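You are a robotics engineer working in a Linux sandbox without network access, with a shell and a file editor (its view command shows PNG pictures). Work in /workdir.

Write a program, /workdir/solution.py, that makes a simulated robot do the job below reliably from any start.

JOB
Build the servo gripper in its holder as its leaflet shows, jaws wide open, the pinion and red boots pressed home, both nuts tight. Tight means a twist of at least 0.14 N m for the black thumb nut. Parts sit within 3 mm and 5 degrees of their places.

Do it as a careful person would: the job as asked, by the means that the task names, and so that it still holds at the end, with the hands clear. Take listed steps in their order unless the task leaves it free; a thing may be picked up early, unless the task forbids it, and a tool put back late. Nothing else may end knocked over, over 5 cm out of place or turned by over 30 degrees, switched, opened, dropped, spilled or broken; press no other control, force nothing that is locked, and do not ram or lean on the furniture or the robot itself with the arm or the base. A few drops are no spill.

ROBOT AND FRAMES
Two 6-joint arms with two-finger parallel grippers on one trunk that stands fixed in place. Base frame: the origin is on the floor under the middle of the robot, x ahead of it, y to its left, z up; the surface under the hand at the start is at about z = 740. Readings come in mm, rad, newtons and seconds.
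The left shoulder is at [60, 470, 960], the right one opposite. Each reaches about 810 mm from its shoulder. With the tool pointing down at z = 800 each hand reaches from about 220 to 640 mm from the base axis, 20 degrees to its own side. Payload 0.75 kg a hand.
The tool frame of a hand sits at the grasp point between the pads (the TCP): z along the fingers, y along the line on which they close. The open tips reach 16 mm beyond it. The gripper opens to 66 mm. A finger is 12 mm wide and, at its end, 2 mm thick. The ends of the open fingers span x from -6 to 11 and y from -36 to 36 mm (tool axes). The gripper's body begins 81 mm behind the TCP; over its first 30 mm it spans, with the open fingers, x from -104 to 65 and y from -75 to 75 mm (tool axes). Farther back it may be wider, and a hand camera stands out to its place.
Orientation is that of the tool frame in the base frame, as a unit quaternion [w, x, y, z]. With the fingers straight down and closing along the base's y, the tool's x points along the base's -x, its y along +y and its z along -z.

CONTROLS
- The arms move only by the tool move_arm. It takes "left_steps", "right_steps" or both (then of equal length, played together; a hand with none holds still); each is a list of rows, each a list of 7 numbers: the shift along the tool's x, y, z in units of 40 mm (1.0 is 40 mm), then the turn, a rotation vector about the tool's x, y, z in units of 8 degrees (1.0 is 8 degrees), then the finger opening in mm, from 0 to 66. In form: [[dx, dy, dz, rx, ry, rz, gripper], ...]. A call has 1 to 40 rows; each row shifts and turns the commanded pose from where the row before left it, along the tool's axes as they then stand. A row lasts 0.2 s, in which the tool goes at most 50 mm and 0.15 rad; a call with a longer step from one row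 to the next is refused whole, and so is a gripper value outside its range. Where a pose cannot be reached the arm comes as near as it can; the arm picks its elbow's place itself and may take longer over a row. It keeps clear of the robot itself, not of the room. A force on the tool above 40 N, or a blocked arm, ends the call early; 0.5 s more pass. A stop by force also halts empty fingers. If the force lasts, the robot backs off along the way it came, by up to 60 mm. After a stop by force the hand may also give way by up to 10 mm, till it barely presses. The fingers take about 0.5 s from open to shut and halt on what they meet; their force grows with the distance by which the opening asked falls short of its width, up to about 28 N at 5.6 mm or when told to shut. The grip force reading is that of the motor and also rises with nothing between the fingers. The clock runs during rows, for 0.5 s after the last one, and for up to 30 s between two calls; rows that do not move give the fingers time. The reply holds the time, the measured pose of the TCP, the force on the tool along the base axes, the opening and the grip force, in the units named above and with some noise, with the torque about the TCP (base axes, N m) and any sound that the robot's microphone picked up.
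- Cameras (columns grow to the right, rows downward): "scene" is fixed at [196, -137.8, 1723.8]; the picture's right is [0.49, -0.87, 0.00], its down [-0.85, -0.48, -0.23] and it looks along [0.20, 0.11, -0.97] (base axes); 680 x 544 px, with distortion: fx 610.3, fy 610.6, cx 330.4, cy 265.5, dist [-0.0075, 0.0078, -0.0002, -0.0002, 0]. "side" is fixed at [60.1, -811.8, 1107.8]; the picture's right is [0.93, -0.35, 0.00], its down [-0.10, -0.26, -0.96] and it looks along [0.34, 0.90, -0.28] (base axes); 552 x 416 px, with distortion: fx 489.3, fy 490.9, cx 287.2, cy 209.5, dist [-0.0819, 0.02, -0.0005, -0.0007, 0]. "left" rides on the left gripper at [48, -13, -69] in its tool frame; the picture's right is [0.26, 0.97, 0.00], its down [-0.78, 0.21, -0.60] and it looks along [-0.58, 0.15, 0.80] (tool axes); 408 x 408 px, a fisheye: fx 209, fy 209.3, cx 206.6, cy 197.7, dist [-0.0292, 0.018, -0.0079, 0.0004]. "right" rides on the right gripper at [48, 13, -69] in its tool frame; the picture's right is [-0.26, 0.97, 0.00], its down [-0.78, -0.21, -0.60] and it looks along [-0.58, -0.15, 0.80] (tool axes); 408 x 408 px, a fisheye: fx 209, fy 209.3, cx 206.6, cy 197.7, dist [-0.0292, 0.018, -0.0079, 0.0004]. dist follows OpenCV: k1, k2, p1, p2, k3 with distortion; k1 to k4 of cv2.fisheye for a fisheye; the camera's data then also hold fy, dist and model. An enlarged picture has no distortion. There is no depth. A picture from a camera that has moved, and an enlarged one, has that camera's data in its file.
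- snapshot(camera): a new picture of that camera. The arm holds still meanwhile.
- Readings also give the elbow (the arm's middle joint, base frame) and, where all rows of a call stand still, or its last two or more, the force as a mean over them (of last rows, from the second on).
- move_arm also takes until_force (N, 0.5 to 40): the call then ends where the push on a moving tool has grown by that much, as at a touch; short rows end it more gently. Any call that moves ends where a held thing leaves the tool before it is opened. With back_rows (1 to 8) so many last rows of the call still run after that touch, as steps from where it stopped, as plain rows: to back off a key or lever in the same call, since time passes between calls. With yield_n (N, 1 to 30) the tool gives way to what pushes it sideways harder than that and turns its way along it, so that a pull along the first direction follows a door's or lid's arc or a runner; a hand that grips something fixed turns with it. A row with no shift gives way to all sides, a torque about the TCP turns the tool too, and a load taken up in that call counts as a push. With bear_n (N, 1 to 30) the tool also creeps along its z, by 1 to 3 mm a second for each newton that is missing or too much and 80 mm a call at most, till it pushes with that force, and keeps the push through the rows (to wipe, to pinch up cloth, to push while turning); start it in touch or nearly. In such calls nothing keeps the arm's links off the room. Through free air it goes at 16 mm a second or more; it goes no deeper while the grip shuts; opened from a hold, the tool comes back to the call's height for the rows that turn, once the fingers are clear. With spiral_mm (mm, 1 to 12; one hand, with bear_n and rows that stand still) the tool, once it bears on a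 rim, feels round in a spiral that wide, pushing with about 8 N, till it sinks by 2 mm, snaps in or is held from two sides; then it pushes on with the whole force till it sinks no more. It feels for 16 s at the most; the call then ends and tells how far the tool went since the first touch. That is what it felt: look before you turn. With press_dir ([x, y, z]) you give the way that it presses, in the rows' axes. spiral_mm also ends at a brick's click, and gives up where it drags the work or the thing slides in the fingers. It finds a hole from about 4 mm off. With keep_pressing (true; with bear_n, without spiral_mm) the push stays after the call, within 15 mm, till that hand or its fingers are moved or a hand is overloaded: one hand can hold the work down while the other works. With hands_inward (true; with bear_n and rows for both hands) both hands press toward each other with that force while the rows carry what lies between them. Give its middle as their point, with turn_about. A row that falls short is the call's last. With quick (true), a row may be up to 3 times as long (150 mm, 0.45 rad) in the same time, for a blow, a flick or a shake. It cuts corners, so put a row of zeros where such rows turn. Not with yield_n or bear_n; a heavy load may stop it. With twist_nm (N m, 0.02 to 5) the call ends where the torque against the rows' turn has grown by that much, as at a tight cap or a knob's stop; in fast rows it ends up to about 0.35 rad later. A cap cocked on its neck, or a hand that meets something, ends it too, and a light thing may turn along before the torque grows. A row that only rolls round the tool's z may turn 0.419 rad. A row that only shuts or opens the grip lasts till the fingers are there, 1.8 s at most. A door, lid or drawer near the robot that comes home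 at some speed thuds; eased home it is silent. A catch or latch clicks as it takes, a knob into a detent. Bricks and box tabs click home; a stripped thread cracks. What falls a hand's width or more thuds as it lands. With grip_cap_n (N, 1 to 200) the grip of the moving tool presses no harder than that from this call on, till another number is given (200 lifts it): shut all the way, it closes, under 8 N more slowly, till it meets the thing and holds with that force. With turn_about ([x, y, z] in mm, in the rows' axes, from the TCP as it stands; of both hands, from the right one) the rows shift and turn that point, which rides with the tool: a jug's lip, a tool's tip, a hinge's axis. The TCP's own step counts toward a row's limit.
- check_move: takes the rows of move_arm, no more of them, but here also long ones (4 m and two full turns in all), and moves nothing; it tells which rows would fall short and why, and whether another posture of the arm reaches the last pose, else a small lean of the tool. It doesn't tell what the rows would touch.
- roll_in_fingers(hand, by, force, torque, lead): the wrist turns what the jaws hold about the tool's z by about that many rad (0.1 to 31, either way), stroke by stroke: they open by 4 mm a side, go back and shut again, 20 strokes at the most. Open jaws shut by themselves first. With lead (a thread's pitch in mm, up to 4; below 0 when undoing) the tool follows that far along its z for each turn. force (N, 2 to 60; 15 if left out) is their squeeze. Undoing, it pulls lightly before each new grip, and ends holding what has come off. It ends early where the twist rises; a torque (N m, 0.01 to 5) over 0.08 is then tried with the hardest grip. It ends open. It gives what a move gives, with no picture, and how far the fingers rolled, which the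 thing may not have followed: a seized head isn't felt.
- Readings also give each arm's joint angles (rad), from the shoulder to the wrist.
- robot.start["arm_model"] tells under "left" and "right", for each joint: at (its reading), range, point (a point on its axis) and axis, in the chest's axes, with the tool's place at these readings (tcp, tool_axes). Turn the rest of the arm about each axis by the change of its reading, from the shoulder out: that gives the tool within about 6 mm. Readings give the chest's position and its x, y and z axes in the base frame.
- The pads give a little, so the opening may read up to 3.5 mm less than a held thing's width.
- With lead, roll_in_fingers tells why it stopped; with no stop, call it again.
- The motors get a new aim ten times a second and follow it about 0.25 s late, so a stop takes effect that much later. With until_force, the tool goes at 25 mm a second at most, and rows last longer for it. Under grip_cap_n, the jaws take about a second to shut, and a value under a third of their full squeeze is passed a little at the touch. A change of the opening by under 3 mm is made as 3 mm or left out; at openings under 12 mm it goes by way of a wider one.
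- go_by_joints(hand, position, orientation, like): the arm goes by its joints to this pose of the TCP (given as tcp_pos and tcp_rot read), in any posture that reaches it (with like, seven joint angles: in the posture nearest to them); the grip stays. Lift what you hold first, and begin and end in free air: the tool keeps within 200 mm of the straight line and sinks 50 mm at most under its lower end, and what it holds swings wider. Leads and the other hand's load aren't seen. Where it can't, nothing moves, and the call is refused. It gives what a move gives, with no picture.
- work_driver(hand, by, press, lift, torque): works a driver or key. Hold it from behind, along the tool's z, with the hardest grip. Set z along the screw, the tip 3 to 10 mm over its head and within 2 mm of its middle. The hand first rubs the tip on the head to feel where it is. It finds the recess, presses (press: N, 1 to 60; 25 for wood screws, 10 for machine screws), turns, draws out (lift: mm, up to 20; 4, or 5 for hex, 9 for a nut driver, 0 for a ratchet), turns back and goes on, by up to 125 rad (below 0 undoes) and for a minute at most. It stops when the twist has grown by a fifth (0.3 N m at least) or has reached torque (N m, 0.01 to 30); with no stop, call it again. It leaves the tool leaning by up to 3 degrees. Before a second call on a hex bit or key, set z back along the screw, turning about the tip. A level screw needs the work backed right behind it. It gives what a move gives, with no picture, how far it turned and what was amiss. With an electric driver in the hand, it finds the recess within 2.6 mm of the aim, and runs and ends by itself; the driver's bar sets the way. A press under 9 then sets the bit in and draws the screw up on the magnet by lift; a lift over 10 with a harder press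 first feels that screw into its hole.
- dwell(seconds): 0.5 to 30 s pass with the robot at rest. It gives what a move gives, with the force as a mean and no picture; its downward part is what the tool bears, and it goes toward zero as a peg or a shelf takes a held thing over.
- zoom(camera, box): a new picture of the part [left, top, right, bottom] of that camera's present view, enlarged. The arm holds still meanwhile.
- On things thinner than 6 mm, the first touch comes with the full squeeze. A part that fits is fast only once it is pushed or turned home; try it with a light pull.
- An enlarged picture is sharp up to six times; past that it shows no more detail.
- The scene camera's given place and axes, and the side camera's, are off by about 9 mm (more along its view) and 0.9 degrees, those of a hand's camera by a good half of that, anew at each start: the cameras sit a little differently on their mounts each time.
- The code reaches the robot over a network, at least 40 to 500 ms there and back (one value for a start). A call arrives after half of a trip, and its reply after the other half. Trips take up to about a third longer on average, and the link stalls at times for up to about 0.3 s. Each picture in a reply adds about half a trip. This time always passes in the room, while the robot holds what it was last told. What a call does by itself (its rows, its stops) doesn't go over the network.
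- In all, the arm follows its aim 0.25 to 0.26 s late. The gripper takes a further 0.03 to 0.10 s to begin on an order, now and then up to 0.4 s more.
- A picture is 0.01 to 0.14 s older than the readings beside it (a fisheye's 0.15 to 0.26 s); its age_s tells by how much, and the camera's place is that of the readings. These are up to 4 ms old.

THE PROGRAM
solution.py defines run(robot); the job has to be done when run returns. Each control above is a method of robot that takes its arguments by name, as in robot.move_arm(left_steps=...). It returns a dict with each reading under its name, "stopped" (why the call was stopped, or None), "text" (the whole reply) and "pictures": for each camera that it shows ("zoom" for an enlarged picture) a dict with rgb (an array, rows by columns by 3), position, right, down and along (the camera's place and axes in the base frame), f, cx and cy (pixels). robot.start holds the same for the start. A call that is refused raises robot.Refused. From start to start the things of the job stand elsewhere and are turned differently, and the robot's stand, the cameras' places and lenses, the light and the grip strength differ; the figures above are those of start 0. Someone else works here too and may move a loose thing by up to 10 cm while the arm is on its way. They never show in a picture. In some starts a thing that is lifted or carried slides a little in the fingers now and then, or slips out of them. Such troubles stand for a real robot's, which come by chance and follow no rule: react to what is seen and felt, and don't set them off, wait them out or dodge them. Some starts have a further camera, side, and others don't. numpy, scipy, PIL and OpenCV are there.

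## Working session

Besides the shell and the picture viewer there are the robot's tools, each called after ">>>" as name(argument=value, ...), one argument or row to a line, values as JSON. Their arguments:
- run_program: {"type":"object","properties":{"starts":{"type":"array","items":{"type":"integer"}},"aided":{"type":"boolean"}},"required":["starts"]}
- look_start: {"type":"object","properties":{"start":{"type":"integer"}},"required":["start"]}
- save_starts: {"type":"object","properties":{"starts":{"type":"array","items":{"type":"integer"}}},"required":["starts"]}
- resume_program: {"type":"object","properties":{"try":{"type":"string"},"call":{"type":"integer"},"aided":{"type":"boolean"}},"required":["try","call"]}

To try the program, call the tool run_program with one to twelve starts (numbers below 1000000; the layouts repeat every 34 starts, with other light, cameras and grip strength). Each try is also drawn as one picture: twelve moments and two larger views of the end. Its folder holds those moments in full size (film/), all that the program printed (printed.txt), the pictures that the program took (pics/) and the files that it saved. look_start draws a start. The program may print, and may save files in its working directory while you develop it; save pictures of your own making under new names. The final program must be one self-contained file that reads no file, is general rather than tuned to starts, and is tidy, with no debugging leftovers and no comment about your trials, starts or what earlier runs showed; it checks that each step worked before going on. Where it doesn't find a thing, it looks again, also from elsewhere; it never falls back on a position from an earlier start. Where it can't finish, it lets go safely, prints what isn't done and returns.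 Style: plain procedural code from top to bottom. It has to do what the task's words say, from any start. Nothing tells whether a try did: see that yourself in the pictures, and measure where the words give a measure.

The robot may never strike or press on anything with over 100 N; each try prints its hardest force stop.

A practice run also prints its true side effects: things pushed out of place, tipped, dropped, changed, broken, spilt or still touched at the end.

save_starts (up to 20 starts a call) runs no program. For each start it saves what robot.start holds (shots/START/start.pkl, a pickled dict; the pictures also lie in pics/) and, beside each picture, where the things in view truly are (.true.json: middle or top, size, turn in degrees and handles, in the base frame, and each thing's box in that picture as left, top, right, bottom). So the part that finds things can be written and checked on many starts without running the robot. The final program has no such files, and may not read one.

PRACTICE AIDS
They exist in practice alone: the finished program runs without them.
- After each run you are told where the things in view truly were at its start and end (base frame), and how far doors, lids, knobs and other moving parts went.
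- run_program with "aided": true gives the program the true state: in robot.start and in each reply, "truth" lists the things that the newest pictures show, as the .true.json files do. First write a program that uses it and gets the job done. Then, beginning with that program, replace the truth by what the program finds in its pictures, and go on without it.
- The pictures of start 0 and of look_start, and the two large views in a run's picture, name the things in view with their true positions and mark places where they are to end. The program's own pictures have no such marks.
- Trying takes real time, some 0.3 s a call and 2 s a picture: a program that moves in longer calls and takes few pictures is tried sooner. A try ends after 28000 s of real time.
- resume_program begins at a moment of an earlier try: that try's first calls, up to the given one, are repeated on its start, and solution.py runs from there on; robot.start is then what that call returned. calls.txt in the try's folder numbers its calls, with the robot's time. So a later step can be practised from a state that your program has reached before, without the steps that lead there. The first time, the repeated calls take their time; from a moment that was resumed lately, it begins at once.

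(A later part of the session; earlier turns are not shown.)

>>> run_program(
  starts=[332,366,337,306,308,310,313,315,317,319,322,325],
  aided=true,
)

```text
start 332: the program ran to its end; ended at 1718 s after 1148 calls; force stops 0; side effects: none; picture: runs/049_start332/film.png
truly, at the start (base frame, mm): gripper servo middle [632.0, -168.0, 761.0], turned -171.0 degrees; guide plate middle [522.0, 118.0, 746.0], turned -80.0 degrees; gripper cover middle [432.0, -109.0, 744.0], turned -115.0 degrees; rack jaw middle [320.0, 47.0, 765.0], turned 159.0 degrees; rack jaw middle [336.0, -85.0, 765.0], turned -80.0 degrees; pinion middle [396.0, 16.0, 752.0], turned 86.0 degrees; finger boot middle [345.0, 127.0, 749.0], turned -165.0 degrees; black thumb nut middle [604.0, -100.0, 748.0], turned 170.0 degrees; finger boot middle [338.0, -169.0, 749.0], turned -139.0 degrees; black thumb nut middle [628.0, 15.0, 748.0], turned -116.0 degrees; rover wheel middle [456.0, -355.0, 771.0], turned 0.0 degrees; battery middle [378.0, -275.0, 747.0], turned -86.0 degrees; battery middle [336.0, -275.0, 747.0], turned -93.0 degrees; gripper housing middle [535.0, -5.0, 778.0], turned -90.0 degrees; yellow gear motor middle [455.0, -275.0, 751.0], turned -90.0 degrees; bumper middle [353.0, -385.0, 749.0], turned -96.0 degrees
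truly, at the end (base frame, mm): gripper servo middle [535.0, -14.0, 769.0], turned -90.0 degrees; guide plate middle [535.0, -5.0, 792.0], turned -90.0 degrees; gripper cover middle [534.0, -5.0, 802.0], turned -90.0 degrees; rack jaw middle [529.0, 11.0, 814.0], turned 90.0 degrees; rack jaw middle [541.0, -18.0, 814.0], turned -90.0 degrees; pinion middle [535.0, -4.0, 798.0], turned 16.0 degrees; finger boot middle [534.0, 36.0, 831.0], turned -89.0 degrees; black thumb nut middle [502.0, -5.0, 814.0], turned 128.0 degrees; finger boot middle [535.0, -43.0, 831.0], turned -90.0 degrees; black thumb nut middle [568.0, -5.0, 814.0], turned 106.0 degrees; spacer sleeve middle [360.0, -470.0, 754.0], turned 90.0 degrees; spacer sleeve middle [366.0, -520.0, 754.0], turned 90.0 degrees; bumper middle [353.0, -385.0, 749.0], turned -96.0 degrees; spacer sleeve middle [360.0, -570.0, 754.0], turned 90.0 degrees; rover wheel middle [456.0, -355.0, 771.0], turned 0.0 degrees; battery middle [336.0, -275.0, 747.0], turned -93.0 degrees
The gripper is built.

start 366: the program ran to its end; ended at 1803 s after 1145 calls; force stops 0; side effects: none; picture: runs/049_start366/film.png
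truly, at the start (base frame, mm): gripper servo middle [632.0, -167.0, 761.0], turned -170.0 degrees; guide plate middle [522.0, 118.0, 746.0], turned -80.0 degrees; gripper cover middle [432.0, -108.0, 744.0], turned -115.0 degrees; rack jaw middle [320.0, 47.0, 765.0], turned 159.0 degrees; rack jaw middle [336.0, -85.0, 765.0], turned -80.0 degrees; pinion middle [396.0, 16.0, 752.0], turned 86.0 degrees; finger boot middle [345.0, 127.0, 749.0], turned -165.0 degrees; black thumb nut middle [604.0, -99.0, 748.0], turned 170.0 degrees; finger boot middle [338.0, -169.0, 749.0], turned -139.0 degrees; black thumb nut middle [628.0, 15.0, 748.0], turned -116.0 degrees; battery middle [336.0, -275.0, 747.0], turned -93.0 degrees; battery middle [378.0, -275.0, 747.0], turned -86.0 degrees; yellow gear motor middle [455.0, -275.0, 751.0], turned -90.0 degrees; rover wheel middle [456.0, -355.0, 771.0], turned 0.0 degrees; bumper middle [353.0, -385.0, 749.0], turned -96.0 degrees; gripper housing middle [535.0, -5.0, 778.0], turned -90.0 degrees
truly, at the end (base frame, mm): gripper servo middle [535.0, -15.0, 769.0], turned -90.0 degrees; guide plate middle [535.0, -5.0, 792.0], turned -90.0 degrees; gripper cover middle [534.0, -5.0, 802.0], turned -91.0 degrees; rack jaw middle [529.0, 10.0, 814.0], turned 90.0 degrees; rack jaw middle [541.0, -19.0, 814.0], turned -90.0 degrees; pinion middle [535.0, -5.0, 798.0], turned 134.0 degrees; finger boot middle [535.0, 35.0, 831.0], turned 89.0 degrees; black thumb nut middle [568.0, -5.0, 814.0], turned 135.0 degrees; finger boot middle [535.0, -44.0, 831.0], turned -90.0 degrees; black thumb nut middle [502.0, -5.0, 814.0], turned -45.0 degrees; spacer sleeve middle [360.0, -470.0, 754.0], turned 90.0 degrees; spacer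 sleeve middle [366.0, -520.0, 754.0], turned 90.0 degrees; bumper middle [353.0, -385.0, 749.0], turned -96.0 degrees; spacer sleeve middle [360.0, -570.0, 754.0], turned 90.0 degrees; rover wheel middle [456.0, -355.0, 771.0], turned 0.0 degrees; battery middle [336.0, -275.0, 747.0], turned -93.0 degrees
The gripper is built.

start 337: the program ran to its end; ended at 1461 s after 930 calls; force stops 0; side effects: none; picture: runs/049_start337/film.png
truly, at the start (base frame, mm): gripper servo middle [602.0, 114.0, 761.0], turned 82.0 degrees; guide plate middle [450.0, 167.0, 746.0], turned -108.0 degrees; gripper cover middle [419.0, -69.0, 744.0], turned -103.0 degrees; rack jaw middle [419.0, -141.0, 765.0], turned 154.0 degrees; rack jaw middle [319.0, 190.0, 765.0], turned 2.0 degrees; pinion middle [325.0, 44.0, 752.0], turned 110.0 degrees; finger boot middle [300.0, -145.0, 749.0], turned -115.0 degrees; black thumb nut middle [299.0, -89.0, 748.0], turned -168.0 degrees; finger boot middle [375.0, 43.0, 749.0], turned -44.0 degrees; black thumb nut middle [607.0, -58.0, 748.0], turned 105.0 degrees; battery middle [286.0, -225.0, 747.0], turned -93.0 degrees; battery middle [328.0, -225.0, 747.0], turned -86.0 degrees; yellow gear motor middle [405.0, -225.0, 751.0], turned -90.0 degrees; rover wheel middle [406.0, -305.0, 771.0], turned 0.0 degrees; bumper middle [303.0, -335.0, 749.0], turned -96.0 degrees; gripper housing middle [485.0, 45.0, 778.0], turned -90.0 degrees
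truly, at the end (base frame, mm): gripper servo middle [485.0, 34.0, 769.0], turned -90.0 degrees; guide plate middle [485.0, 45.0, 792.0], turned -90.0 degrees; gripper cover middle [484.0, 45.0, 802.0], turned -90.0 degrees; rack jaw middle [491.0, 30.0, 814.0], turned -90.0 degrees; rack jaw middle [479.0, 59.0, 814.0], turned 89.0 degrees; pinion middle [485.0, 44.0, 798.0], turned 45.0 degrees; finger boot middle [485.0, 5.0, 831.0], turned -90.0 degrees; black thumb nut middle [518.0, 45.0, 814.0], turned -145.0 degrees; finger boot middle [485.0, 84.0, 831.0], turned 89.0 degrees; black thumb nut middle [452.0, 45.0, 814.0], turned 77.0 degrees; spacer sleeve middle [316.0, -470.0, 754.0], turned 90.0 degrees; spacer sleeve middle [310.0, -520.0, 754.0], turned 90.0 degrees; spacer sleeve middle [310.0, -420.0, 754.0], turned 90.0 degrees; bumper middle [303.0, -335.0, 749.0], turned -96.0 degrees; rover chassis middle [480.0, -470.0, 780.0], turned -90.0 degrees; rover wheel middle [406.0, -305.0, 771.0], turned 0.0 degrees
The gripper is built.

start 306: the program ran to its end; ended at 1499 s after 977 calls; force stops 0; side effects: none; picture: runs/049_start306/film.png
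truly, at the start (base frame, mm): gripper servo middle [381.0, 93.0, 761.0], turned -78.0 degrees; guide plate middle [519.0, 86.0, 746.0], turned 10.0 degrees; gripper cover middle [408.0, -231.0, 744.0], turned 125.0 degrees; rack jaw middle [321.0, -243.0, 765.0], turned -106.0 degrees; rack jaw middle [290.0, 56.0, 765.0], turned -135.0 degrees; pinion middle [393.0, -153.0, 752.0], turned -139.0 degrees; finger boot middle [579.0, -190.0, 749.0], turned 178.0 degrees; black thumb nut middle [414.0, -96.0, 748.0], turned -86.0 degrees; finger boot middle [504.0, -173.0, 749.0], turned 71.0 degrees; black thumb nut middle [594.0, -49.0, 748.0], turned -105.0 degrees; battery middle [328.0, -325.0, 747.0], turned -86.0 degrees; yellow gear motor middle [405.0, -325.0, 751.0], turned -90.0 degrees; battery middle [286.0, -325.0, 747.0], turned -93.0 degrees; rover wheel middle [406.0, -405.0, 771.0], turned 0.0 degrees; bumper middle [303.0, -435.0, 749.0], turned -96.0 degrees; gripper housing middle [485.0, -55.0, 778.0], turned -90.0 degrees
truly, at the end (base frame, mm): gripper servo middle [486.0, -65.0, 769.0], turned -91.0 degrees; guide plate middle [486.0, -54.0, 792.0], turned -90.0 degrees; gripper cover middle [485.0, -54.0, 802.0], turned -90.0 degrees; rack jaw middle [492.0, -69.0, 814.0], turned -90.0 degrees; rack jaw middle [480.0, -40.0, 814.0], turned 90.0 degrees; pinion middle [486.0, -55.0, 798.0], turned -106.0 degrees; finger boot middle [486.0, -15.0, 831.0], turned 89.0 degrees; black thumb nut middle [518.0, -55.0, 814.0], turned -74.0 degrees; finger boot middle [486.0, -94.0, 831.0], turned -90.0 degrees; black thumb nut middle [452.0, -54.0, 814.0], turned -22.0 degrees; bumper middle [303.0, -435.0, 749.0], turned -96.0 degrees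; spacer sleeve middle [310.0, -520.0, 754.0], turned 90.0 degrees; rover wheel middle [406.0, -405.0, 771.0], turned 0.0 degrees; spacer sleeve middle [316.0, -570.0, 754.0], turned 90.0 degrees; spacer sleeve middle [310.0, -620.0, 754.0], turned 90.0 degrees; battery middle [286.0, -325.0, 747.0], turned -93.0 degrees
The gripper is built.

start 308: the program ran to its end; ended at 1424 s after 878 calls; force stops 0; side effects: none; picture: runs/049_start308/film.png
truly, at the start (base frame, mm): gripper servo middle [377.0, -57.0, 761.0], turned -120.0 degrees; guide plate middle [494.0, 130.0, 746.0], turned -96.0 degrees; gripper cover middle [440.0, -165.0, 744.0], turned -132.0 degrees; rack jaw middle [359.0, 136.0, 765.0], turned 73.0 degrees; rack jaw middle [289.0, 196.0, 765.0], turned -169.0 degrees; pinion middle [356.0, -218.0, 752.0], turned -147.0 degrees; finger boot middle [287.0, 3.0, 749.0], turned 113.0 degrees; black thumb nut middle [521.0, -109.0, 748.0], turned -80.0 degrees; finger boot middle [399.0, 72.0, 749.0], turned -171.0 degrees; black thumb nut middle [312.0, 58.0, 748.0], turned -32.0 degrees; gripper housing middle [485.0, -5.0, 778.0], turned -90.0 degrees; battery middle [328.0, -275.0, 747.0], turned -86.0 degrees; battery middle [286.0, -275.0, 747.0], turned -93.0 degrees; yellow gear motor middle [405.0, -275.0, 751.0], turned -90.0 degrees; rover wheel middle [406.0, -355.0, 771.0], turned 0.0 degrees; bumper middle [303.0, -385.0, 749.0], turned -96.0 degrees
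truly, at the end (base frame, mm): gripper servo middle [485.0, -14.0, 769.0], turned -90.0 degrees; guide plate middle [485.0, -4.0, 792.0], turned -90.0 degrees; gripper cover middle [484.0, -4.0, 802.0], turned -90.0 degrees; rack jaw middle [491.0, -19.0, 814.0], turned -90.0 degrees; rack jaw middle [479.0, 11.0, 814.0], turned 90.0 degrees; pinion middle [485.0, -4.0, 798.0], turned 91.0 degrees; finger boot middle [485.0, -44.0, 831.0], turned -89.0 degrees; black thumb nut middle [452.0, -4.0, 814.0], turned -105.0 degrees; finger boot middle [485.0, 36.0, 831.0], turned 90.0 degrees; black thumb nut middle [518.0, -4.0, 814.0], turned -113.0 degrees; spacer sleeve middle [310.0, -470.0, 754.0], turned 90.0 degrees; spacer sleeve middle [316.0, -520.0, 754.0], turned 90.0 degrees; bumper middle [303.0, -385.0, 749.0], turned -96.0 degrees; spacer sleeve middle [310.0, -570.0, 754.0], turned 90.0 degrees; rover wheel middle [406.0, -355.0, 771.0], turned 0.0 degrees; rover chassis middle [480.0, -520.0, 780.0], turned -90.0 degrees
The gripper is built.

start 310: the program ran to its end; ended at 1628 s after 1064 calls; force stops 0; side effects: none; picture: runs/049_start310/film.png
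truly, at the start (base frame, mm): gripper servo middle [351.0, -175.0, 761.0], turned -81.0 degrees; guide plate middle [561.0, 111.0, 746.0], turned 19.0 degrees; gripper cover middle [561.0, -126.0, 744.0], turned -41.0 degrees; rack jaw middle [412.0, -67.0, 765.0], turned 21.0 degrees; rack jaw middle [366.0, 22.0, 765.0], turned -112.0 degrees; pinion middle [470.0, -214.0, 752.0], turned -145.0 degrees; finger boot middle [459.0, 127.0, 749.0], turned 67.0 degrees; black thumb nut middle [335.0, -107.0, 748.0], turned -160.0 degrees; finger boot middle [317.0, 101.0, 749.0], turned 92.0 degrees; black thumb nut middle [641.0, -72.0, 748.0], turned 122.0 degrees; yellow gear motor middle [455.0, -275.0, 751.0], turned -90.0 degrees; battery middle [378.0, -275.0, 747.0], turned -86.0 degrees; rover wheel middle [456.0, -355.0, 771.0], turned 0.0 degrees; battery middle [336.0, -275.0, 747.0], turned -93.0 degrees; bumper middle [353.0, -385.0, 749.0], turned -96.0 degrees; controller deck middle [596.0, -296.0, 750.0], turned -93.0 degrees
truly, at the end (base frame, mm): gripper servo middle [535.0, -15.0, 769.0], turned -90.0 degrees; guide plate middle [535.0, -5.0, 792.0], turned 90.0 degrees; gripper cover middle [534.0, -5.0, 802.0], turned -90.0 degrees; rack jaw middle [541.0, -20.0, 814.0], turned -90.0 degrees; rack jaw middle [529.0, 11.0, 814.0], turned 90.0 degrees; pinion middle [535.0, -5.0, 798.0], turned -59.0 degrees; finger boot middle [535.0, 36.0, 831.0], turned 90.0 degrees; black thumb nut middle [502.0, -5.0, 814.0], turned -113.0 degrees; finger boot middle [535.0, -45.0, 831.0], turned -90.0 degrees; black thumb nut middle [568.0, -5.0, 814.0], turned 110.0 degrees; spacer sleeve middle [360.0, -470.0, 754.0], turned 90.0 degrees; spacer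 sleeve middle [366.0, -520.0, 754.0], turned 90.0 degrees; bumper middle [353.0, -385.0, 749.0], turned -96.0 degrees; spacer sleeve middle [360.0, -570.0, 754.0], turned 90.0 degrees; rover wheel middle [456.0, -355.0, 771.0], turned 0.0 degrees; battery middle [336.0, -275.0, 747.0], turned -93.0 degrees
The gripper is built.

start 313: the program ran to its end; ended at 1518 s after 912 calls; force stops 0; side effects: none; picture: runs/049_start313/film.png
truly, at the start (base frame, mm): gripper servo middle [442.0, -216.0, 761.0], turned -120.0 degrees; guide plate middle [464.0, 88.0, 746.0], turned -159.0 degrees; gripper cover middle [328.0, -224.0, 744.0], turned -134.0 degrees; rack jaw middle [646.0, -13.0, 765.0], turned -75.0 degrees; rack jaw middle [345.0, 95.0, 765.0], turned -114.0 degrees; pinion middle [561.0, -228.0, 752.0], turned -68.0 degrees; finger boot middle [304.0, -43.0, 749.0], turned 79.0 degrees; black thumb nut middle [422.0, -93.0, 748.0], turned -108.0 degrees; finger boot middle [513.0, -165.0, 749.0], turned 31.0 degrees; black thumb nut middle [409.0, -4.0, 748.0], turned 36.0 degrees; battery middle [336.0, -325.0, 747.0], turned -93.0 degrees; battery middle [378.0, -325.0, 747.0], turned -86.0 degrees; gripper housing middle [535.0, -55.0, 778.0], turned -90.0 degrees; yellow gear motor middle [455.0, -325.0, 751.0], turned -90.0 degrees; rover wheel middle [456.0, -405.0, 771.0], turned 0.0 degrees; bumper middle [353.0, -435.0, 749.0], turned -96.0 degrees
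truly, at the end (base frame, mm): gripper servo middle [535.0, -65.0, 769.0], turned -90.0 degrees; guide plate middle [535.0, -55.0, 792.0], turned -90.0 degrees; gripper cover middle [534.0, -55.0, 802.0], turned 90.0 degrees; rack jaw middle [542.0, -69.0, 814.0], turned -90.0 degrees; rack jaw middle [529.0, -41.0, 814.0], turned 90.0 degrees; pinion middle [535.0, -55.0, 798.0], turned -45.0 degrees; finger boot middle [536.0, -94.0, 831.0], turned -90.0 degrees; black thumb nut middle [502.0, -55.0, 814.0], turned -25.0 degrees; finger boot middle [535.0, -16.0, 831.0], turned -90.0 degrees; black thumb nut middle [568.0, -55.0, 814.0], turned 64.0 degrees; bumper middle [353.0, -435.0, 749.0], turned -96.0 degrees; spacer sleeve middle [360.0, -520.0, 754.0], turned 90.0 degrees; spacer sleeve middle [366.0, -570.0, 754.0], turned 90.0 degrees; rover wheel middle [456.0, -405.0, 771.0], turned 0.0 degrees; spacer sleeve middle [360.0, -620.0, 754.0], turned 90.0 degrees; battery middle [336.0, -325.0, 747.0], turned -93.0 degrees
The gripper is built.

start 315: the program ran to its end; ended at 1296 s after 847 calls; force stops 0; side effects: none; picture: runs/049_start315/film.png
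truly, at the start (base frame, mm): gripper servo middle [579.0, -124.0, 761.0], turned -145.0 degrees; guide plate middle [544.0, 72.0, 746.0], turned 151.0 degrees; gripper cover middle [495.0, -210.0, 744.0], turned -172.0 degrees; rack jaw middle [375.0, -97.0, 765.0], turned -10.0 degrees; rack jaw middle [386.0, -223.0, 765.0], turned -54.0 degrees; pinion middle [279.0, 22.0, 752.0], turned 161.0 degrees; finger boot middle [350.0, -40.0, 749.0], turned -122.0 degrees; black thumb nut middle [302.0, -113.0, 748.0], turned 18.0 degrees; finger boot middle [337.0, 51.0, 749.0], turned 146.0 degrees; black thumb nut middle [255.0, -61.0, 748.0], turned 167.0 degrees; gripper housing middle [485.0, -55.0, 778.0], turned -90.0 degrees; rover wheel middle [406.0, -405.0, 771.0], turned 0.0 degrees; yellow gear motor middle [405.0, -325.0, 751.0], turned -90.0 degrees; battery middle [328.0, -325.0, 747.0], turned -86.0 degrees; bumper middle [303.0, -435.0, 749.0], turned -96.0 degrees; battery middle [286.0, -325.0, 747.0], turned -93.0 degrees
truly, at the end (base frame, mm): gripper servo middle [485.0, -65.0, 769.0], turned -90.0 degrees; guide plate middle [485.0, -55.0, 792.0], turned 90.0 degrees; gripper cover middle [484.0, -55.0, 802.0], turned 90.0 degrees; rack jaw middle [491.0, -70.0, 814.0], turned -90.0 degrees; rack jaw middle [479.0, -41.0, 814.0], turned 90.0 degrees; pinion middle [485.0, -55.0, 798.0], turned 44.0 degrees; finger boot middle [485.0, -95.0, 831.0], turned 90.0 degrees; black thumb nut middle [518.0, -55.0, 814.0], turned 118.0 degrees; finger boot middle [485.0, -16.0, 831.0], turned 90.0 degrees; black thumb nut middle [452.0, -55.0, 814.0], turned 100.0 degrees; bumper middle [303.0, -435.0, 749.0], turned -96.0 degrees; spacer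 sleeve middle [310.0, -520.0, 754.0], turned 90.0 degrees; rover wheel middle [406.0, -405.0, 771.0], turned 0.0 degrees; spacer sleeve middle [316.0, -570.0, 754.0], turned 90.0 degrees; spacer sleeve middle [310.0, -620.0, 754.0], turned 90.0 degrees; battery middle [286.0, -325.0, 747.0], turned -93.0 degrees
The gripper is built.

start 317: the program ran to its end; ended at 1452 s after 921 calls; force stops 0; side effects: none; picture: runs/049_start317/film.png
truly, at the start (base frame, mm): gripper servo middle [588.0, 18.0, 761.0], turned -37.0 degrees; guide plate middle [525.0, 187.0, 746.0], turned -88.0 degrees; gripper cover middle [407.0, -147.0, 744.0], turned -165.0 degrees; rack jaw middle [359.0, 139.0, 765.0], turned 172.0 degrees; rack jaw middle [318.0, 67.0, 765.0], turned -32.0 degrees; pinion middle [488.0, -68.0, 752.0], turned 6.0 degrees; finger boot middle [265.0, -53.0, 749.0], turned 171.0 degrees; black thumb nut middle [352.0, 5.0, 748.0], turned 51.0 degrees; finger boot middle [590.0, 100.0, 749.0], turned -159.0 degrees; black thumb nut middle [338.0, -88.0, 748.0], turned -105.0 degrees; battery middle [286.0, -225.0, 747.0], turned -93.0 degrees; battery middle [328.0, -225.0, 747.0], turned -86.0 degrees; yellow gear motor middle [405.0, -225.0, 751.0], turned -90.0 degrees; gripper housing middle [485.0, 45.0, 778.0], turned -90.0 degrees; rover wheel middle [406.0, -305.0, 771.0], turned 0.0 degrees; bumper middle [303.0, -335.0, 749.0], turned -96.0 degrees
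truly, at the end (base frame, mm): gripper servo middle [485.0, 35.0, 769.0], turned -89.0 degrees; guide plate middle [485.0, 45.0, 792.0], turned -90.0 degrees; gripper cover middle [484.0, 45.0, 802.0], turned -90.0 degrees; rack jaw middle [491.0, 30.0, 814.0], turned -89.0 degrees; rack jaw middle [479.0, 60.0, 814.0], turned 90.0 degrees; pinion middle [485.0, 45.0, 798.0], turned 77.0 degrees; finger boot middle [485.0, 5.0, 831.0], turned -90.0 degrees; black thumb nut middle [518.0, 45.0, 814.0], turned -37.0 degrees; finger boot middle [485.0, 85.0, 831.0], turned 90.0 degrees; black thumb nut middle [452.0, 45.0, 814.0], turned -10.0 degrees; spacer sleeve middle [316.0, -470.0, 754.0], turned 90.0 degrees; spacer sleeve middle [310.0, -520.0, 754.0], turned 90.0 degrees; spacer sleeve middle [310.0, -420.0, 754.0], turned 90.0 degrees; bumper middle [303.0, -335.0, 749.0], turned -96.0 degrees; rover chassis middle [480.0, -470.0, 780.0], turned -90.0 degrees; rover wheel middle [406.0, -305.0, 771.0], turned 0.0 degrees
The gripper is built.

start 319: the program ran to its end; ended at 1613 s after 927 calls; force stops 0; side effects: none; picture: runs/049_start319/film.png
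truly, at the start (base frame, mm): gripper servo middle [335.0, -252.0, 761.0], turned -72.0 degrees; guide plate middle [449.0, 81.0, 746.0], turned -98.0 degrees; gripper cover middle [569.0, -225.0, 744.0], turned -67.0 degrees; rack jaw middle [550.0, 50.0, 765.0], turned 174.0 degrees; rack jaw middle [291.0, 48.0, 765.0], turned 8.0 degrees; pinion middle [333.0, -69.0, 752.0], turned -17.0 degrees; finger boot middle [343.0, -139.0, 749.0], turned 179.0 degrees; black thumb nut middle [591.0, -104.0, 748.0], turned -140.0 degrees; finger boot middle [287.0, -47.0, 749.0], turned 153.0 degrees; black thumb nut middle [458.0, -268.0, 748.0], turned -179.0 degrees; rover wheel middle [406.0, -405.0, 771.0], turned 0.0 degrees; gripper housing middle [485.0, -55.0, 778.0], turned -90.0 degrees; yellow gear motor middle [405.0, -325.0, 751.0], turned -90.0 degrees; battery middle [328.0, -325.0, 747.0], turned -86.0 degrees; bumper middle [303.0, -435.0, 749.0], turned -96.0 degrees; controller deck middle [546.0, -346.0, 750.0], turned -93.0 degrees
truly, at the end (base frame, mm): gripper servo middle [485.0, -65.0, 769.0], turned -90.0 degrees; guide plate middle [486.0, -56.0, 792.0], turned -90.0 degrees; gripper cover middle [485.0, -55.0, 802.0], turned -91.0 degrees; rack jaw middle [480.0, -40.0, 814.0], turned 89.0 degrees; rack jaw middle [492.0, -71.0, 814.0], turned -89.0 degrees; pinion middle [485.0, -55.0, 798.0], turned 46.0 degrees; finger boot middle [486.0, -15.0, 831.0], turned -91.0 degrees; black thumb nut middle [452.0, -55.0, 814.0], turned 137.0 degrees; finger boot middle [486.0, -96.0, 831.0], turned -89.0 degrees; black thumb nut middle [518.0, -55.0, 814.0], turned -133.0 degrees; bumper middle [303.0, -435.0, 749.0], turned -96.0 degrees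; spacer sleeve middle [310.0, -520.0, 754.0], turned 90.0 degrees; rover wheel middle [406.0, -405.0, 771.0], turned 0.0 degrees; spacer sleeve middle [316.0, -570.0, 754.0], turned 90.0 degrees; spacer sleeve middle [310.0, -620.0, 754.0], turned 90.0 degrees; battery middle [286.0, -325.0, 747.0], turned -93.0 degrees
The gripper is built.

start 322: the program ran to its end; ended at 2098 s after 1419 calls; force stops 3, the hardest at 42 N; side effects: claw boot on the floor; picture: runs/049_start322/film.png
truly, at the start (base frame, mm): gripper servo middle [423.0, -5.0, 761.0], turned 169.0 degrees; guide plate middle [350.0, -173.0, 746.0], turned 14.0 degrees; gripper cover middle [543.0, -205.0, 744.0], turned 175.0 degrees; rack jaw middle [333.0, 43.0, 765.0], turned -29.0 degrees; rack jaw middle [461.0, -191.0, 765.0], turned 167.0 degrees; pinion middle [647.0, -167.0, 752.0], turned -160.0 degrees; finger boot middle [609.0, -259.0, 749.0], turned -62.0 degrees; black thumb nut middle [465.0, 53.0, 748.0], turned 105.0 degrees; finger boot middle [390.0, -86.0, 749.0], turned 79.0 degrees; black thumb nut middle [559.0, 98.0, 748.0], turned -64.0 degrees; battery middle [378.0, -325.0, 747.0], turned -86.0 degrees; battery middle [336.0, -325.0, 747.0], turned -93.0 degrees; yellow gear motor middle [455.0, -325.0, 751.0], turned -90.0 degrees; rover wheel middle [456.0, -405.0, 771.0], turned 0.0 degrees; bumper middle [353.0, -435.0, 749.0], turned -96.0 degrees; controller deck middle [596.0, -346.0, 750.0], turned -93.0 degrees
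truly, at the end (base frame, mm): gripper servo middle [535.0, -66.0, 769.0], turned -90.0 degrees; guide plate middle [535.0, -55.0, 792.0], turned -90.0 degrees; gripper cover middle [534.0, -56.0, 802.0], turned 90.0 degrees; rack jaw middle [529.0, -44.0, 814.0], turned 89.0 degrees; rack jaw middle [541.0, -71.0, 814.0], turned -90.0 degrees; pinion middle [535.0, -56.0, 798.0], turned -146.0 degrees; finger boot middle [535.0, -96.0, 831.0], turned -90.0 degrees; black thumb nut middle [568.0, -55.0, 814.0], turned 90.0 degrees; finger boot middle [683.0, -1154.0, 9.0], turned 152.0 degrees; black thumb nut middle [502.0, -55.0, 814.0], turned -120.0 degrees; bumper middle [353.0, -435.0, 749.0], turned -96.0 degrees; spacer sleeve middle [360.0, -520.0, 754.0], turned 90.0 degrees; spacer sleeve middle [366.0, -570.0, 754.0], turned 90.0 degrees; rover wheel middle [456.0, -405.0, 771.0], turned 0.0 degrees; battery middle [336.0, -325.0, 747.0], turned -93.0 degrees; spacer sleeve middle [360.0, -620.0, 754.0], turned 90.0 degrees
not built in: boot

start 325: the program ran to its end; ended at 2152 s after 1505 calls; force stops 0; side effects: none; picture: runs/049_start325/film.png
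truly, at the start (base frame, mm): gripper servo middle [426.0, -51.0, 761.0], turned -155.0 degrees; guide plate middle [653.0, 136.0, 746.0], turned -76.0 degrees; gripper cover middle [514.0, -184.0, 744.0], turned -46.0 degrees; rack jaw middle [492.0, 122.0, 765.0], turned -114.0 degrees; rack jaw middle [433.0, 118.0, 765.0], turned -98.0 degrees; pinion middle [681.0, -106.0, 752.0], turned -152.0 degrees; finger boot middle [570.0, -105.0, 749.0], turned -153.0 degrees; black thumb nut middle [390.0, 11.0, 748.0], turned -119.0 degrees; finger boot middle [388.0, -183.0, 749.0], turned 49.0 degrees; black thumb nut middle [378.0, 163.0, 748.0], turned 36.0 degrees; rover wheel middle [506.0, -355.0, 771.0], turned 0.0 degrees; battery middle [428.0, -275.0, 747.0], turned -86.0 degrees; battery middle [386.0, -275.0, 747.0], turned -93.0 degrees; bumper middle [403.0, -385.0, 749.0], turned -96.0 degrees; yellow gear motor middle [505.0, -275.0, 751.0], turned -90.0 degrees; spacer sleeve middle [410.0, -470.0, 754.0], turned 90.0 degrees
truly, at the end (base frame, mm): gripper servo middle [585.0, -14.0, 769.0], turned -89.0 degrees; guide plate middle [585.0, -5.0, 792.0], turned -89.0 degrees; gripper cover middle [584.0, -5.0, 802.0], turned 90.0 degrees; rack jaw middle [579.0, 11.0, 814.0], turned 91.0 degrees; rack jaw middle [591.0, -20.0, 814.0], turned -90.0 degrees; pinion middle [585.0, -4.0, 798.0], turned -121.0 degrees; finger boot middle [585.0, 36.0, 831.0], turned 91.0 degrees; black thumb nut middle [618.0, -5.0, 814.0], turned 120.0 degrees; finger boot middle [585.0, -45.0, 831.0], turned -89.0 degrees; black thumb nut middle [552.0, -5.0, 814.0], turned -13.0 degrees; spacer sleeve middle [410.0, -470.0, 754.0], turned 90.0 degrees; spacer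 sleeve middle [416.0, -520.0, 754.0], turned 90.0 degrees; bumper middle [403.0, -385.0, 749.0], turned -96.0 degrees; spacer sleeve middle [410.0, -570.0, 754.0], turned 90.0 degrees; rover wheel middle [506.0, -355.0, 771.0], turned 0.0 degrees; battery middle [386.0, -275.0, 747.0], turned -93.0 degrees
The gripper is built.
```

```bash
cd /workdir && grep -E "STEP|FAILED|SLIPPED|END|Error|drag|felt|on the stud|on the post|pushed|jaw|TEXT|stop" runs/049_start322/log.txt | cut -c1-230 | tail -90
```

```text
131 209 STEP servo [([536.0, -64.0, 769.0], -90.0, 0, [748.0, 790.0])] [([535.0, -55.0, 778.0], -90.0, 0, [744.0, 813.0])]
176 263 STEP plate [([536.0, -54.0, 792.0], -90.0, 0, [785.0, 798.0])] [([535.0, -55.0, 778.0], -90.0, 0, [744.0, 813.0])]
220 309 TEXT heard: snap
229 316 STEP pinion [([536.0, -54.0, 798.0], -146.0, 0, [785.0, 810.0])] [([535.0, -55.0, 778.0], -90.0, 0, [744.0, 813.0])]
271 378 jaw 40.698918169760866 [([333.0, 43.0, 765.0], -29.0, 0, [740.0, 790.0]), ([540.0, -71.0, 814.0], -90.0, 0, [789.0, 839.0])] []
271 378 STEP rack [([333.0, 43.0, 765.0], -29.0, 0, [740.0, 790.0]), ([540.0, -71.0, 814.0], -90.0, 0, [789.0, 839.0])] []
312 433 jaw 40.27195583767196 [([528.0, -40.0, 814.0], 91.0, 0, [789.0, 839.0]), ([540.0, -70.0, 814.0], -90.0, 0, [789.0, 839.0])] []
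312 433 STEP rack [([528.0, -40.0, 814.0], 91.0, 0, [789.0, 839.0]), ([540.0, -70.0, 814.0], -90.0, 0, [789.0, 839.0])] []
385 523 STEP cover [([536.0, -54.0, 802.0], 90.0, 0, [798.0, 806.0])] [([535.0, -55.0, 778.0], -90.0, 0, [744.0, 813.0])]
416 572 felt [0. 0. -0.] height 6.9
416 572 on the stud True [0.6 0.4 6.9 -0.5 -0.1 2.4] [([569.0, -54.0, 820.0], 156.0, 0, [812.0, 828.0]), ([559.0, 98.0, 748.0], -64.0, 0, [740.0, 756.0])]
622 889 STEP nut [([568.0, -55.0, 814.0], 54.0, 0, [806.0, 822.0]), ([559.0, 98.0, 748.0], -64.0, 0, [740.0, 756.0])] [([535.0, -55.0, 778.0], -91.0, 0, [744.0, 813.0])]
660 928 felt [0. -0. -0.] height 6.3
660 928 on the stud True [-0.3 -1.2 6.3 -0.6 0.6 0.8] [([568.0, -55.0, 814.0], 65.0, 0, [806.0, 822.0]), ([502.0, -55.0, 820.0], -90.0, 0, [812.0, 828.0])]
785 1162 STEP nut [([568.0, -55.0, 814.0], 90.0, 0, [806.0, 822.0]), ([502.0, -55.0, 814.0], -121.0, 0, [806.0, 822.0])] [([535.0, -55.0, 778.0], -91.0, 0, [744.0, 813.0])]
922 1334 on the post False [-10.9 1.2 14.3 1.9 44.1 -0.3] [([609.0, -259.0, 749.0], -62.0, 90, [740.0, 759.0]), ([536.0, -93.0, 842.0], -90.0, 45, [827.0, 858.0])]
953 1366 on the post False [39.4 -42.7 -0.6 1. 1.5 -0.3] [([609.0, -259.0, 749.0], -62.0, 90, [740.0, 759.0]), ([492.0, -135.0, 831.0], -91.0, 3, [818.0, 843.0])]
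987 1397 on the post False [72.1 -64.9 1.2 1.4 0.4 0.5] [([609.0, -259.0, 749.0], -62.0, 90, [740.0, 759.0]), ([470.0, -167.0, 832.0], -89.0, 3, [819.0, 845.0])]
1012 1420 TEXT right hand out of reach, approached as far as the arm can: row 18 (row 18: joint 2 at its end (1 is at the shoulder); short by 4.0 mm and 0.035 rad)
1015 1424 on the post False [67. -55.8 -0.8 1.4 19.1 9.7] [([609.0, -259.0, 749.0], -62.0, 90, [740.0, 759.0]), ([480.0, -167.0, 830.0], -74.0, 20, [815.0, 845.0])]
1021 1436 BUILD FAILED boot held [([609.0, -259.0, 749.0], -62.0, 90, [740.0, 759.0]), ([503.0, -142.0, 869.0], -60.0, 33, [852.0, 886.0])]
1026 1451 TEXT stopped in row 5 (right hand): the force on the tool passed its limit at 42 N (the readings are from after the stop); the commanded pose is now the measured one
1026 1451 TRAVEL SHORT stopped in row 5 (right hand): the force on the tool passed its limit at 42 N (the readings are from after the stop); the commanded pose is now the measured one (array([-4.11, -1.1 , -45.76]), array([-0.04, 
1029 1457 TEXT stopped in row 11 (right hand): the force on the tool passed its limit at 40 N (the readings are from after the stop); the commanded pose is now the measured one
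1029 1457 TRAVEL SHORT stopped in row 11 (right hand): the force on the tool passed its limit at 40 N (the readings are from after the stop); the commanded pose is now the measured one (array([-0.51, 0.38, -43.94]), array([-0.03, 
1032 1462 TEXT stopped in row 11 (right hand): the force on the tool passed its limit at 41 N (the readings are from after the stop); the commanded pose is now the measured one
1032 1462 TRAVEL SHORT stopped in row 11 (right hand): the force on the tool passed its limit at 41 N (the readings are from after the stop); the commanded pose is now the measured one (array([-1.88, 0.73, -43.45]), array([-0.03, 
1043 1477 TEXT heard: thud, thud, thud, thud
1097 1553 on the post True [-0.5 0.5 0.8 1. 1.2 -0.7] [([536.0, -90.0, 833.0], -91.0, 2, [820.0, 845.0]), ([683.0, -1154.0, 9.0], 152.0, 90, [0.0, 19.0])]
1117 1577 TEXT heard: snap
1122 1582 pushed -0.5495031604071983 'snap' [([535.0, -96.0, 831.0], -90.0, 0, [819.0, 843.0]), ([683.0, -1154.0, 9.0], 152.0, 90, [0.0, 19.0])]
1125 1586 jaw 40.46626299187211 [([529.0, -44.0, 814.0], 89.0, 0, [789.0, 839.0]), ([541.0, -71.0, 814.0], -90.0, 0, [789.0, 839.0])] []
1125 1586 STEP boot [([535.0, -96.0, 831.0], -90.0, 0, [819.0, 843.0]), ([683.0, -1154.0, 9.0], 152.0, 90, [0.0, 19.0])] []
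1419 2097 END cpu 180
```

```bash
cd /workdir && for s in 332 366 337 306 308 310 313 315 317 319 325; do echo == $s; grep -E "FAILED|SLIPPED|Error|drag |felt|TEXT" runs/049_start$s/log.txt | cut -c1-150 | head -14; done
```

```text
== 332
58 113 drag nut 6.3 ('left', 'at [629. 15. 759.] z [0.41 -0.58 -0.71] x [-0.41 0.58 -0.71]')
254 392 TEXT heard: snap
419 598 felt [-0. 0. 0.1] height 7.2
663 983 felt [0. 0. -0.] height 6.9
896 1365 TEXT heard: snap
1055 1576 BUILD FAILED boot held [([538.0, 34.0, 854.0], 91.0, 177, [841.0, 866.0]), ([535.0, -43.0, 831.0], -90.0, 0, [819.0, 843.0])]
1137 1706 TEXT heard: snap
== 366
58 117 drag nut 5.7 ('left', 'at [629. 22. 759.] z [0.41 -0.58 -0.71] x [-0.41 0.58 -0.71]')
82 162 drag nut 1.8 ('left', 'at [629. 39. 761.] z [0.44 -0.52 -0.73] x [-0.47 0.56 -0.68]')
301 491 TEXT heard: snap
490 750 felt [0.1 0. -0.1] height 6.1
718 1130 felt [0.4 -0.1 -0.9] height 6.1
736 1147 felt [0. -0. -0.] height 7.0
751 1165 BUILD FAILED nut loose [([568.0, -5.0, 814.0], 133.0, 0, [806.0, 822.0]), ([517.0, -41.0, 808.0], -149.0, 106, [793.0, 823.0])]
823 1275 felt [0.2 0.1 -0.5] height 6.1
1069 1700 TEXT heard: snap
1133 1788 TEXT heard: snap
== 337
225 341 TEXT heard: snap
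419 603 felt [0. -0. -0.] height 6.9
591 932 felt [0.4 0.1 -0.8] height 5.8
604 943 felt [0. 0. -0.] height 6.7
626 964 felt [0. 0. -0.] height 6.3
640 976 felt [-0.3 -0.1 0.7] height 7.5
651 986 felt [0. 0. -0.] height 7.1
662 995 felt [0. 0. -0.] height 6.6
853 1357 TEXT heard: snap
918 1444 TEXT heard: snap
== 306
215 313 TEXT heard: snap
437 586 felt [-1. -0.3 2.2] height 8.8
450 596 felt [0.9 0.3 -2. ] height 4.8
626 901 felt [0.1 0. -0.2] height 6.0
871 1343 TEXT heard: snap
965 1485 TEXT heard: snap
== 308
192 288 TEXT heard: snap
355 506 felt [0. 0. -0.] height 6.2
558 867 felt [0. 0. -0.] height 6.8
707 1173 PICK FAILED boot [([339.0, 4.0, 749.0], 126.0, 90, [740.0, 759.0]), ([399.0, 72.0, 749.0], -171.0, 90, [740.0, 759.0])]
773 1279 TEXT heard: snap
867 1412 TEXT heard: snap
== 310
214 334 TEXT heard: snap
473 705 felt [0.3 0.1 -0.6] height 5.5
751 1138 felt [0. 0. -0.] height 7.0
989 1536 TEXT heard: snap
1052 1615 TEXT heard: snap
== 313
208 345 TEXT heard: snap
394 615 felt [-0.1 -0. 0.2] height 7.3
611 997 felt [0.2 0.1 -0.4] height 5.8
820 1386 TEXT heard: snap
900 1502 TEXT heard: snap
== 315
220 319 TEXT heard: snap
390 537 felt [0. 0. -0.] height 6.5
558 834 felt [-0.1 -0. 0.3] height 7.4
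574 845 felt [0. 0. -0.] height 6.8
766 1192 TEXT heard: snap
835 1284 TEXT heard: snap
== 317
109 186 PICK FAILED plate [([469.0, 185.0, 746.0], -88.0, 0, [740.0, 752.0])]
203 320 TEXT heard: snap
387 564 felt [-0.3 0.1 0.6] height 7.6
409 584 felt [0. -0. -0.] height 7.0
431 603 felt [0. -0. -0.] height 6.8
624 953 felt [0. -0. -0.] height 6.1
819 1317 TEXT heard: snap
910 1440 TEXT heard: snap
== 319
146 259 PICK FAILED pinion [([389.0, -55.0, 752.0], -20.0, 0, [740.0, 765.0])]
191 330 TEXT heard: snap
389 644 felt [0. 0. -0.] height 6.2
558 976 felt [0. 0. -0.] height 6.6
577 994 felt [0. 0. -0.] height 7.0
596 1013 felt [0. 0. -0.] height 6.2
620 1038 felt [0.1 0. -0.1] height 6.1
810 1431 TEXT heard: snap
875 1534 TEXT heard: snap
== 325
209 318 TEXT heard: snap
359 536 PICK FAILED cover [([571.0, -172.0, 744.0], -48.0, 0, [740.0, 748.0])]
470 706 felt [0. 0. -0.] height 6.3
995 1404 felt [0. -0. -0.] height 7.0
1012 1418 felt [-0.2 0. 0.4] height 7.3
1330 1900 BUILD FAILED boot loose [([570.0, -105.0, 749.0], -153.0, 90, [740.0, 759.0]), ([586.0, -47.0, 807.0], -90.0, 7, [794.0, 820.0])]
1397 1999 TEXT heard: snap
1493 2138 TEXT heard: snap
```

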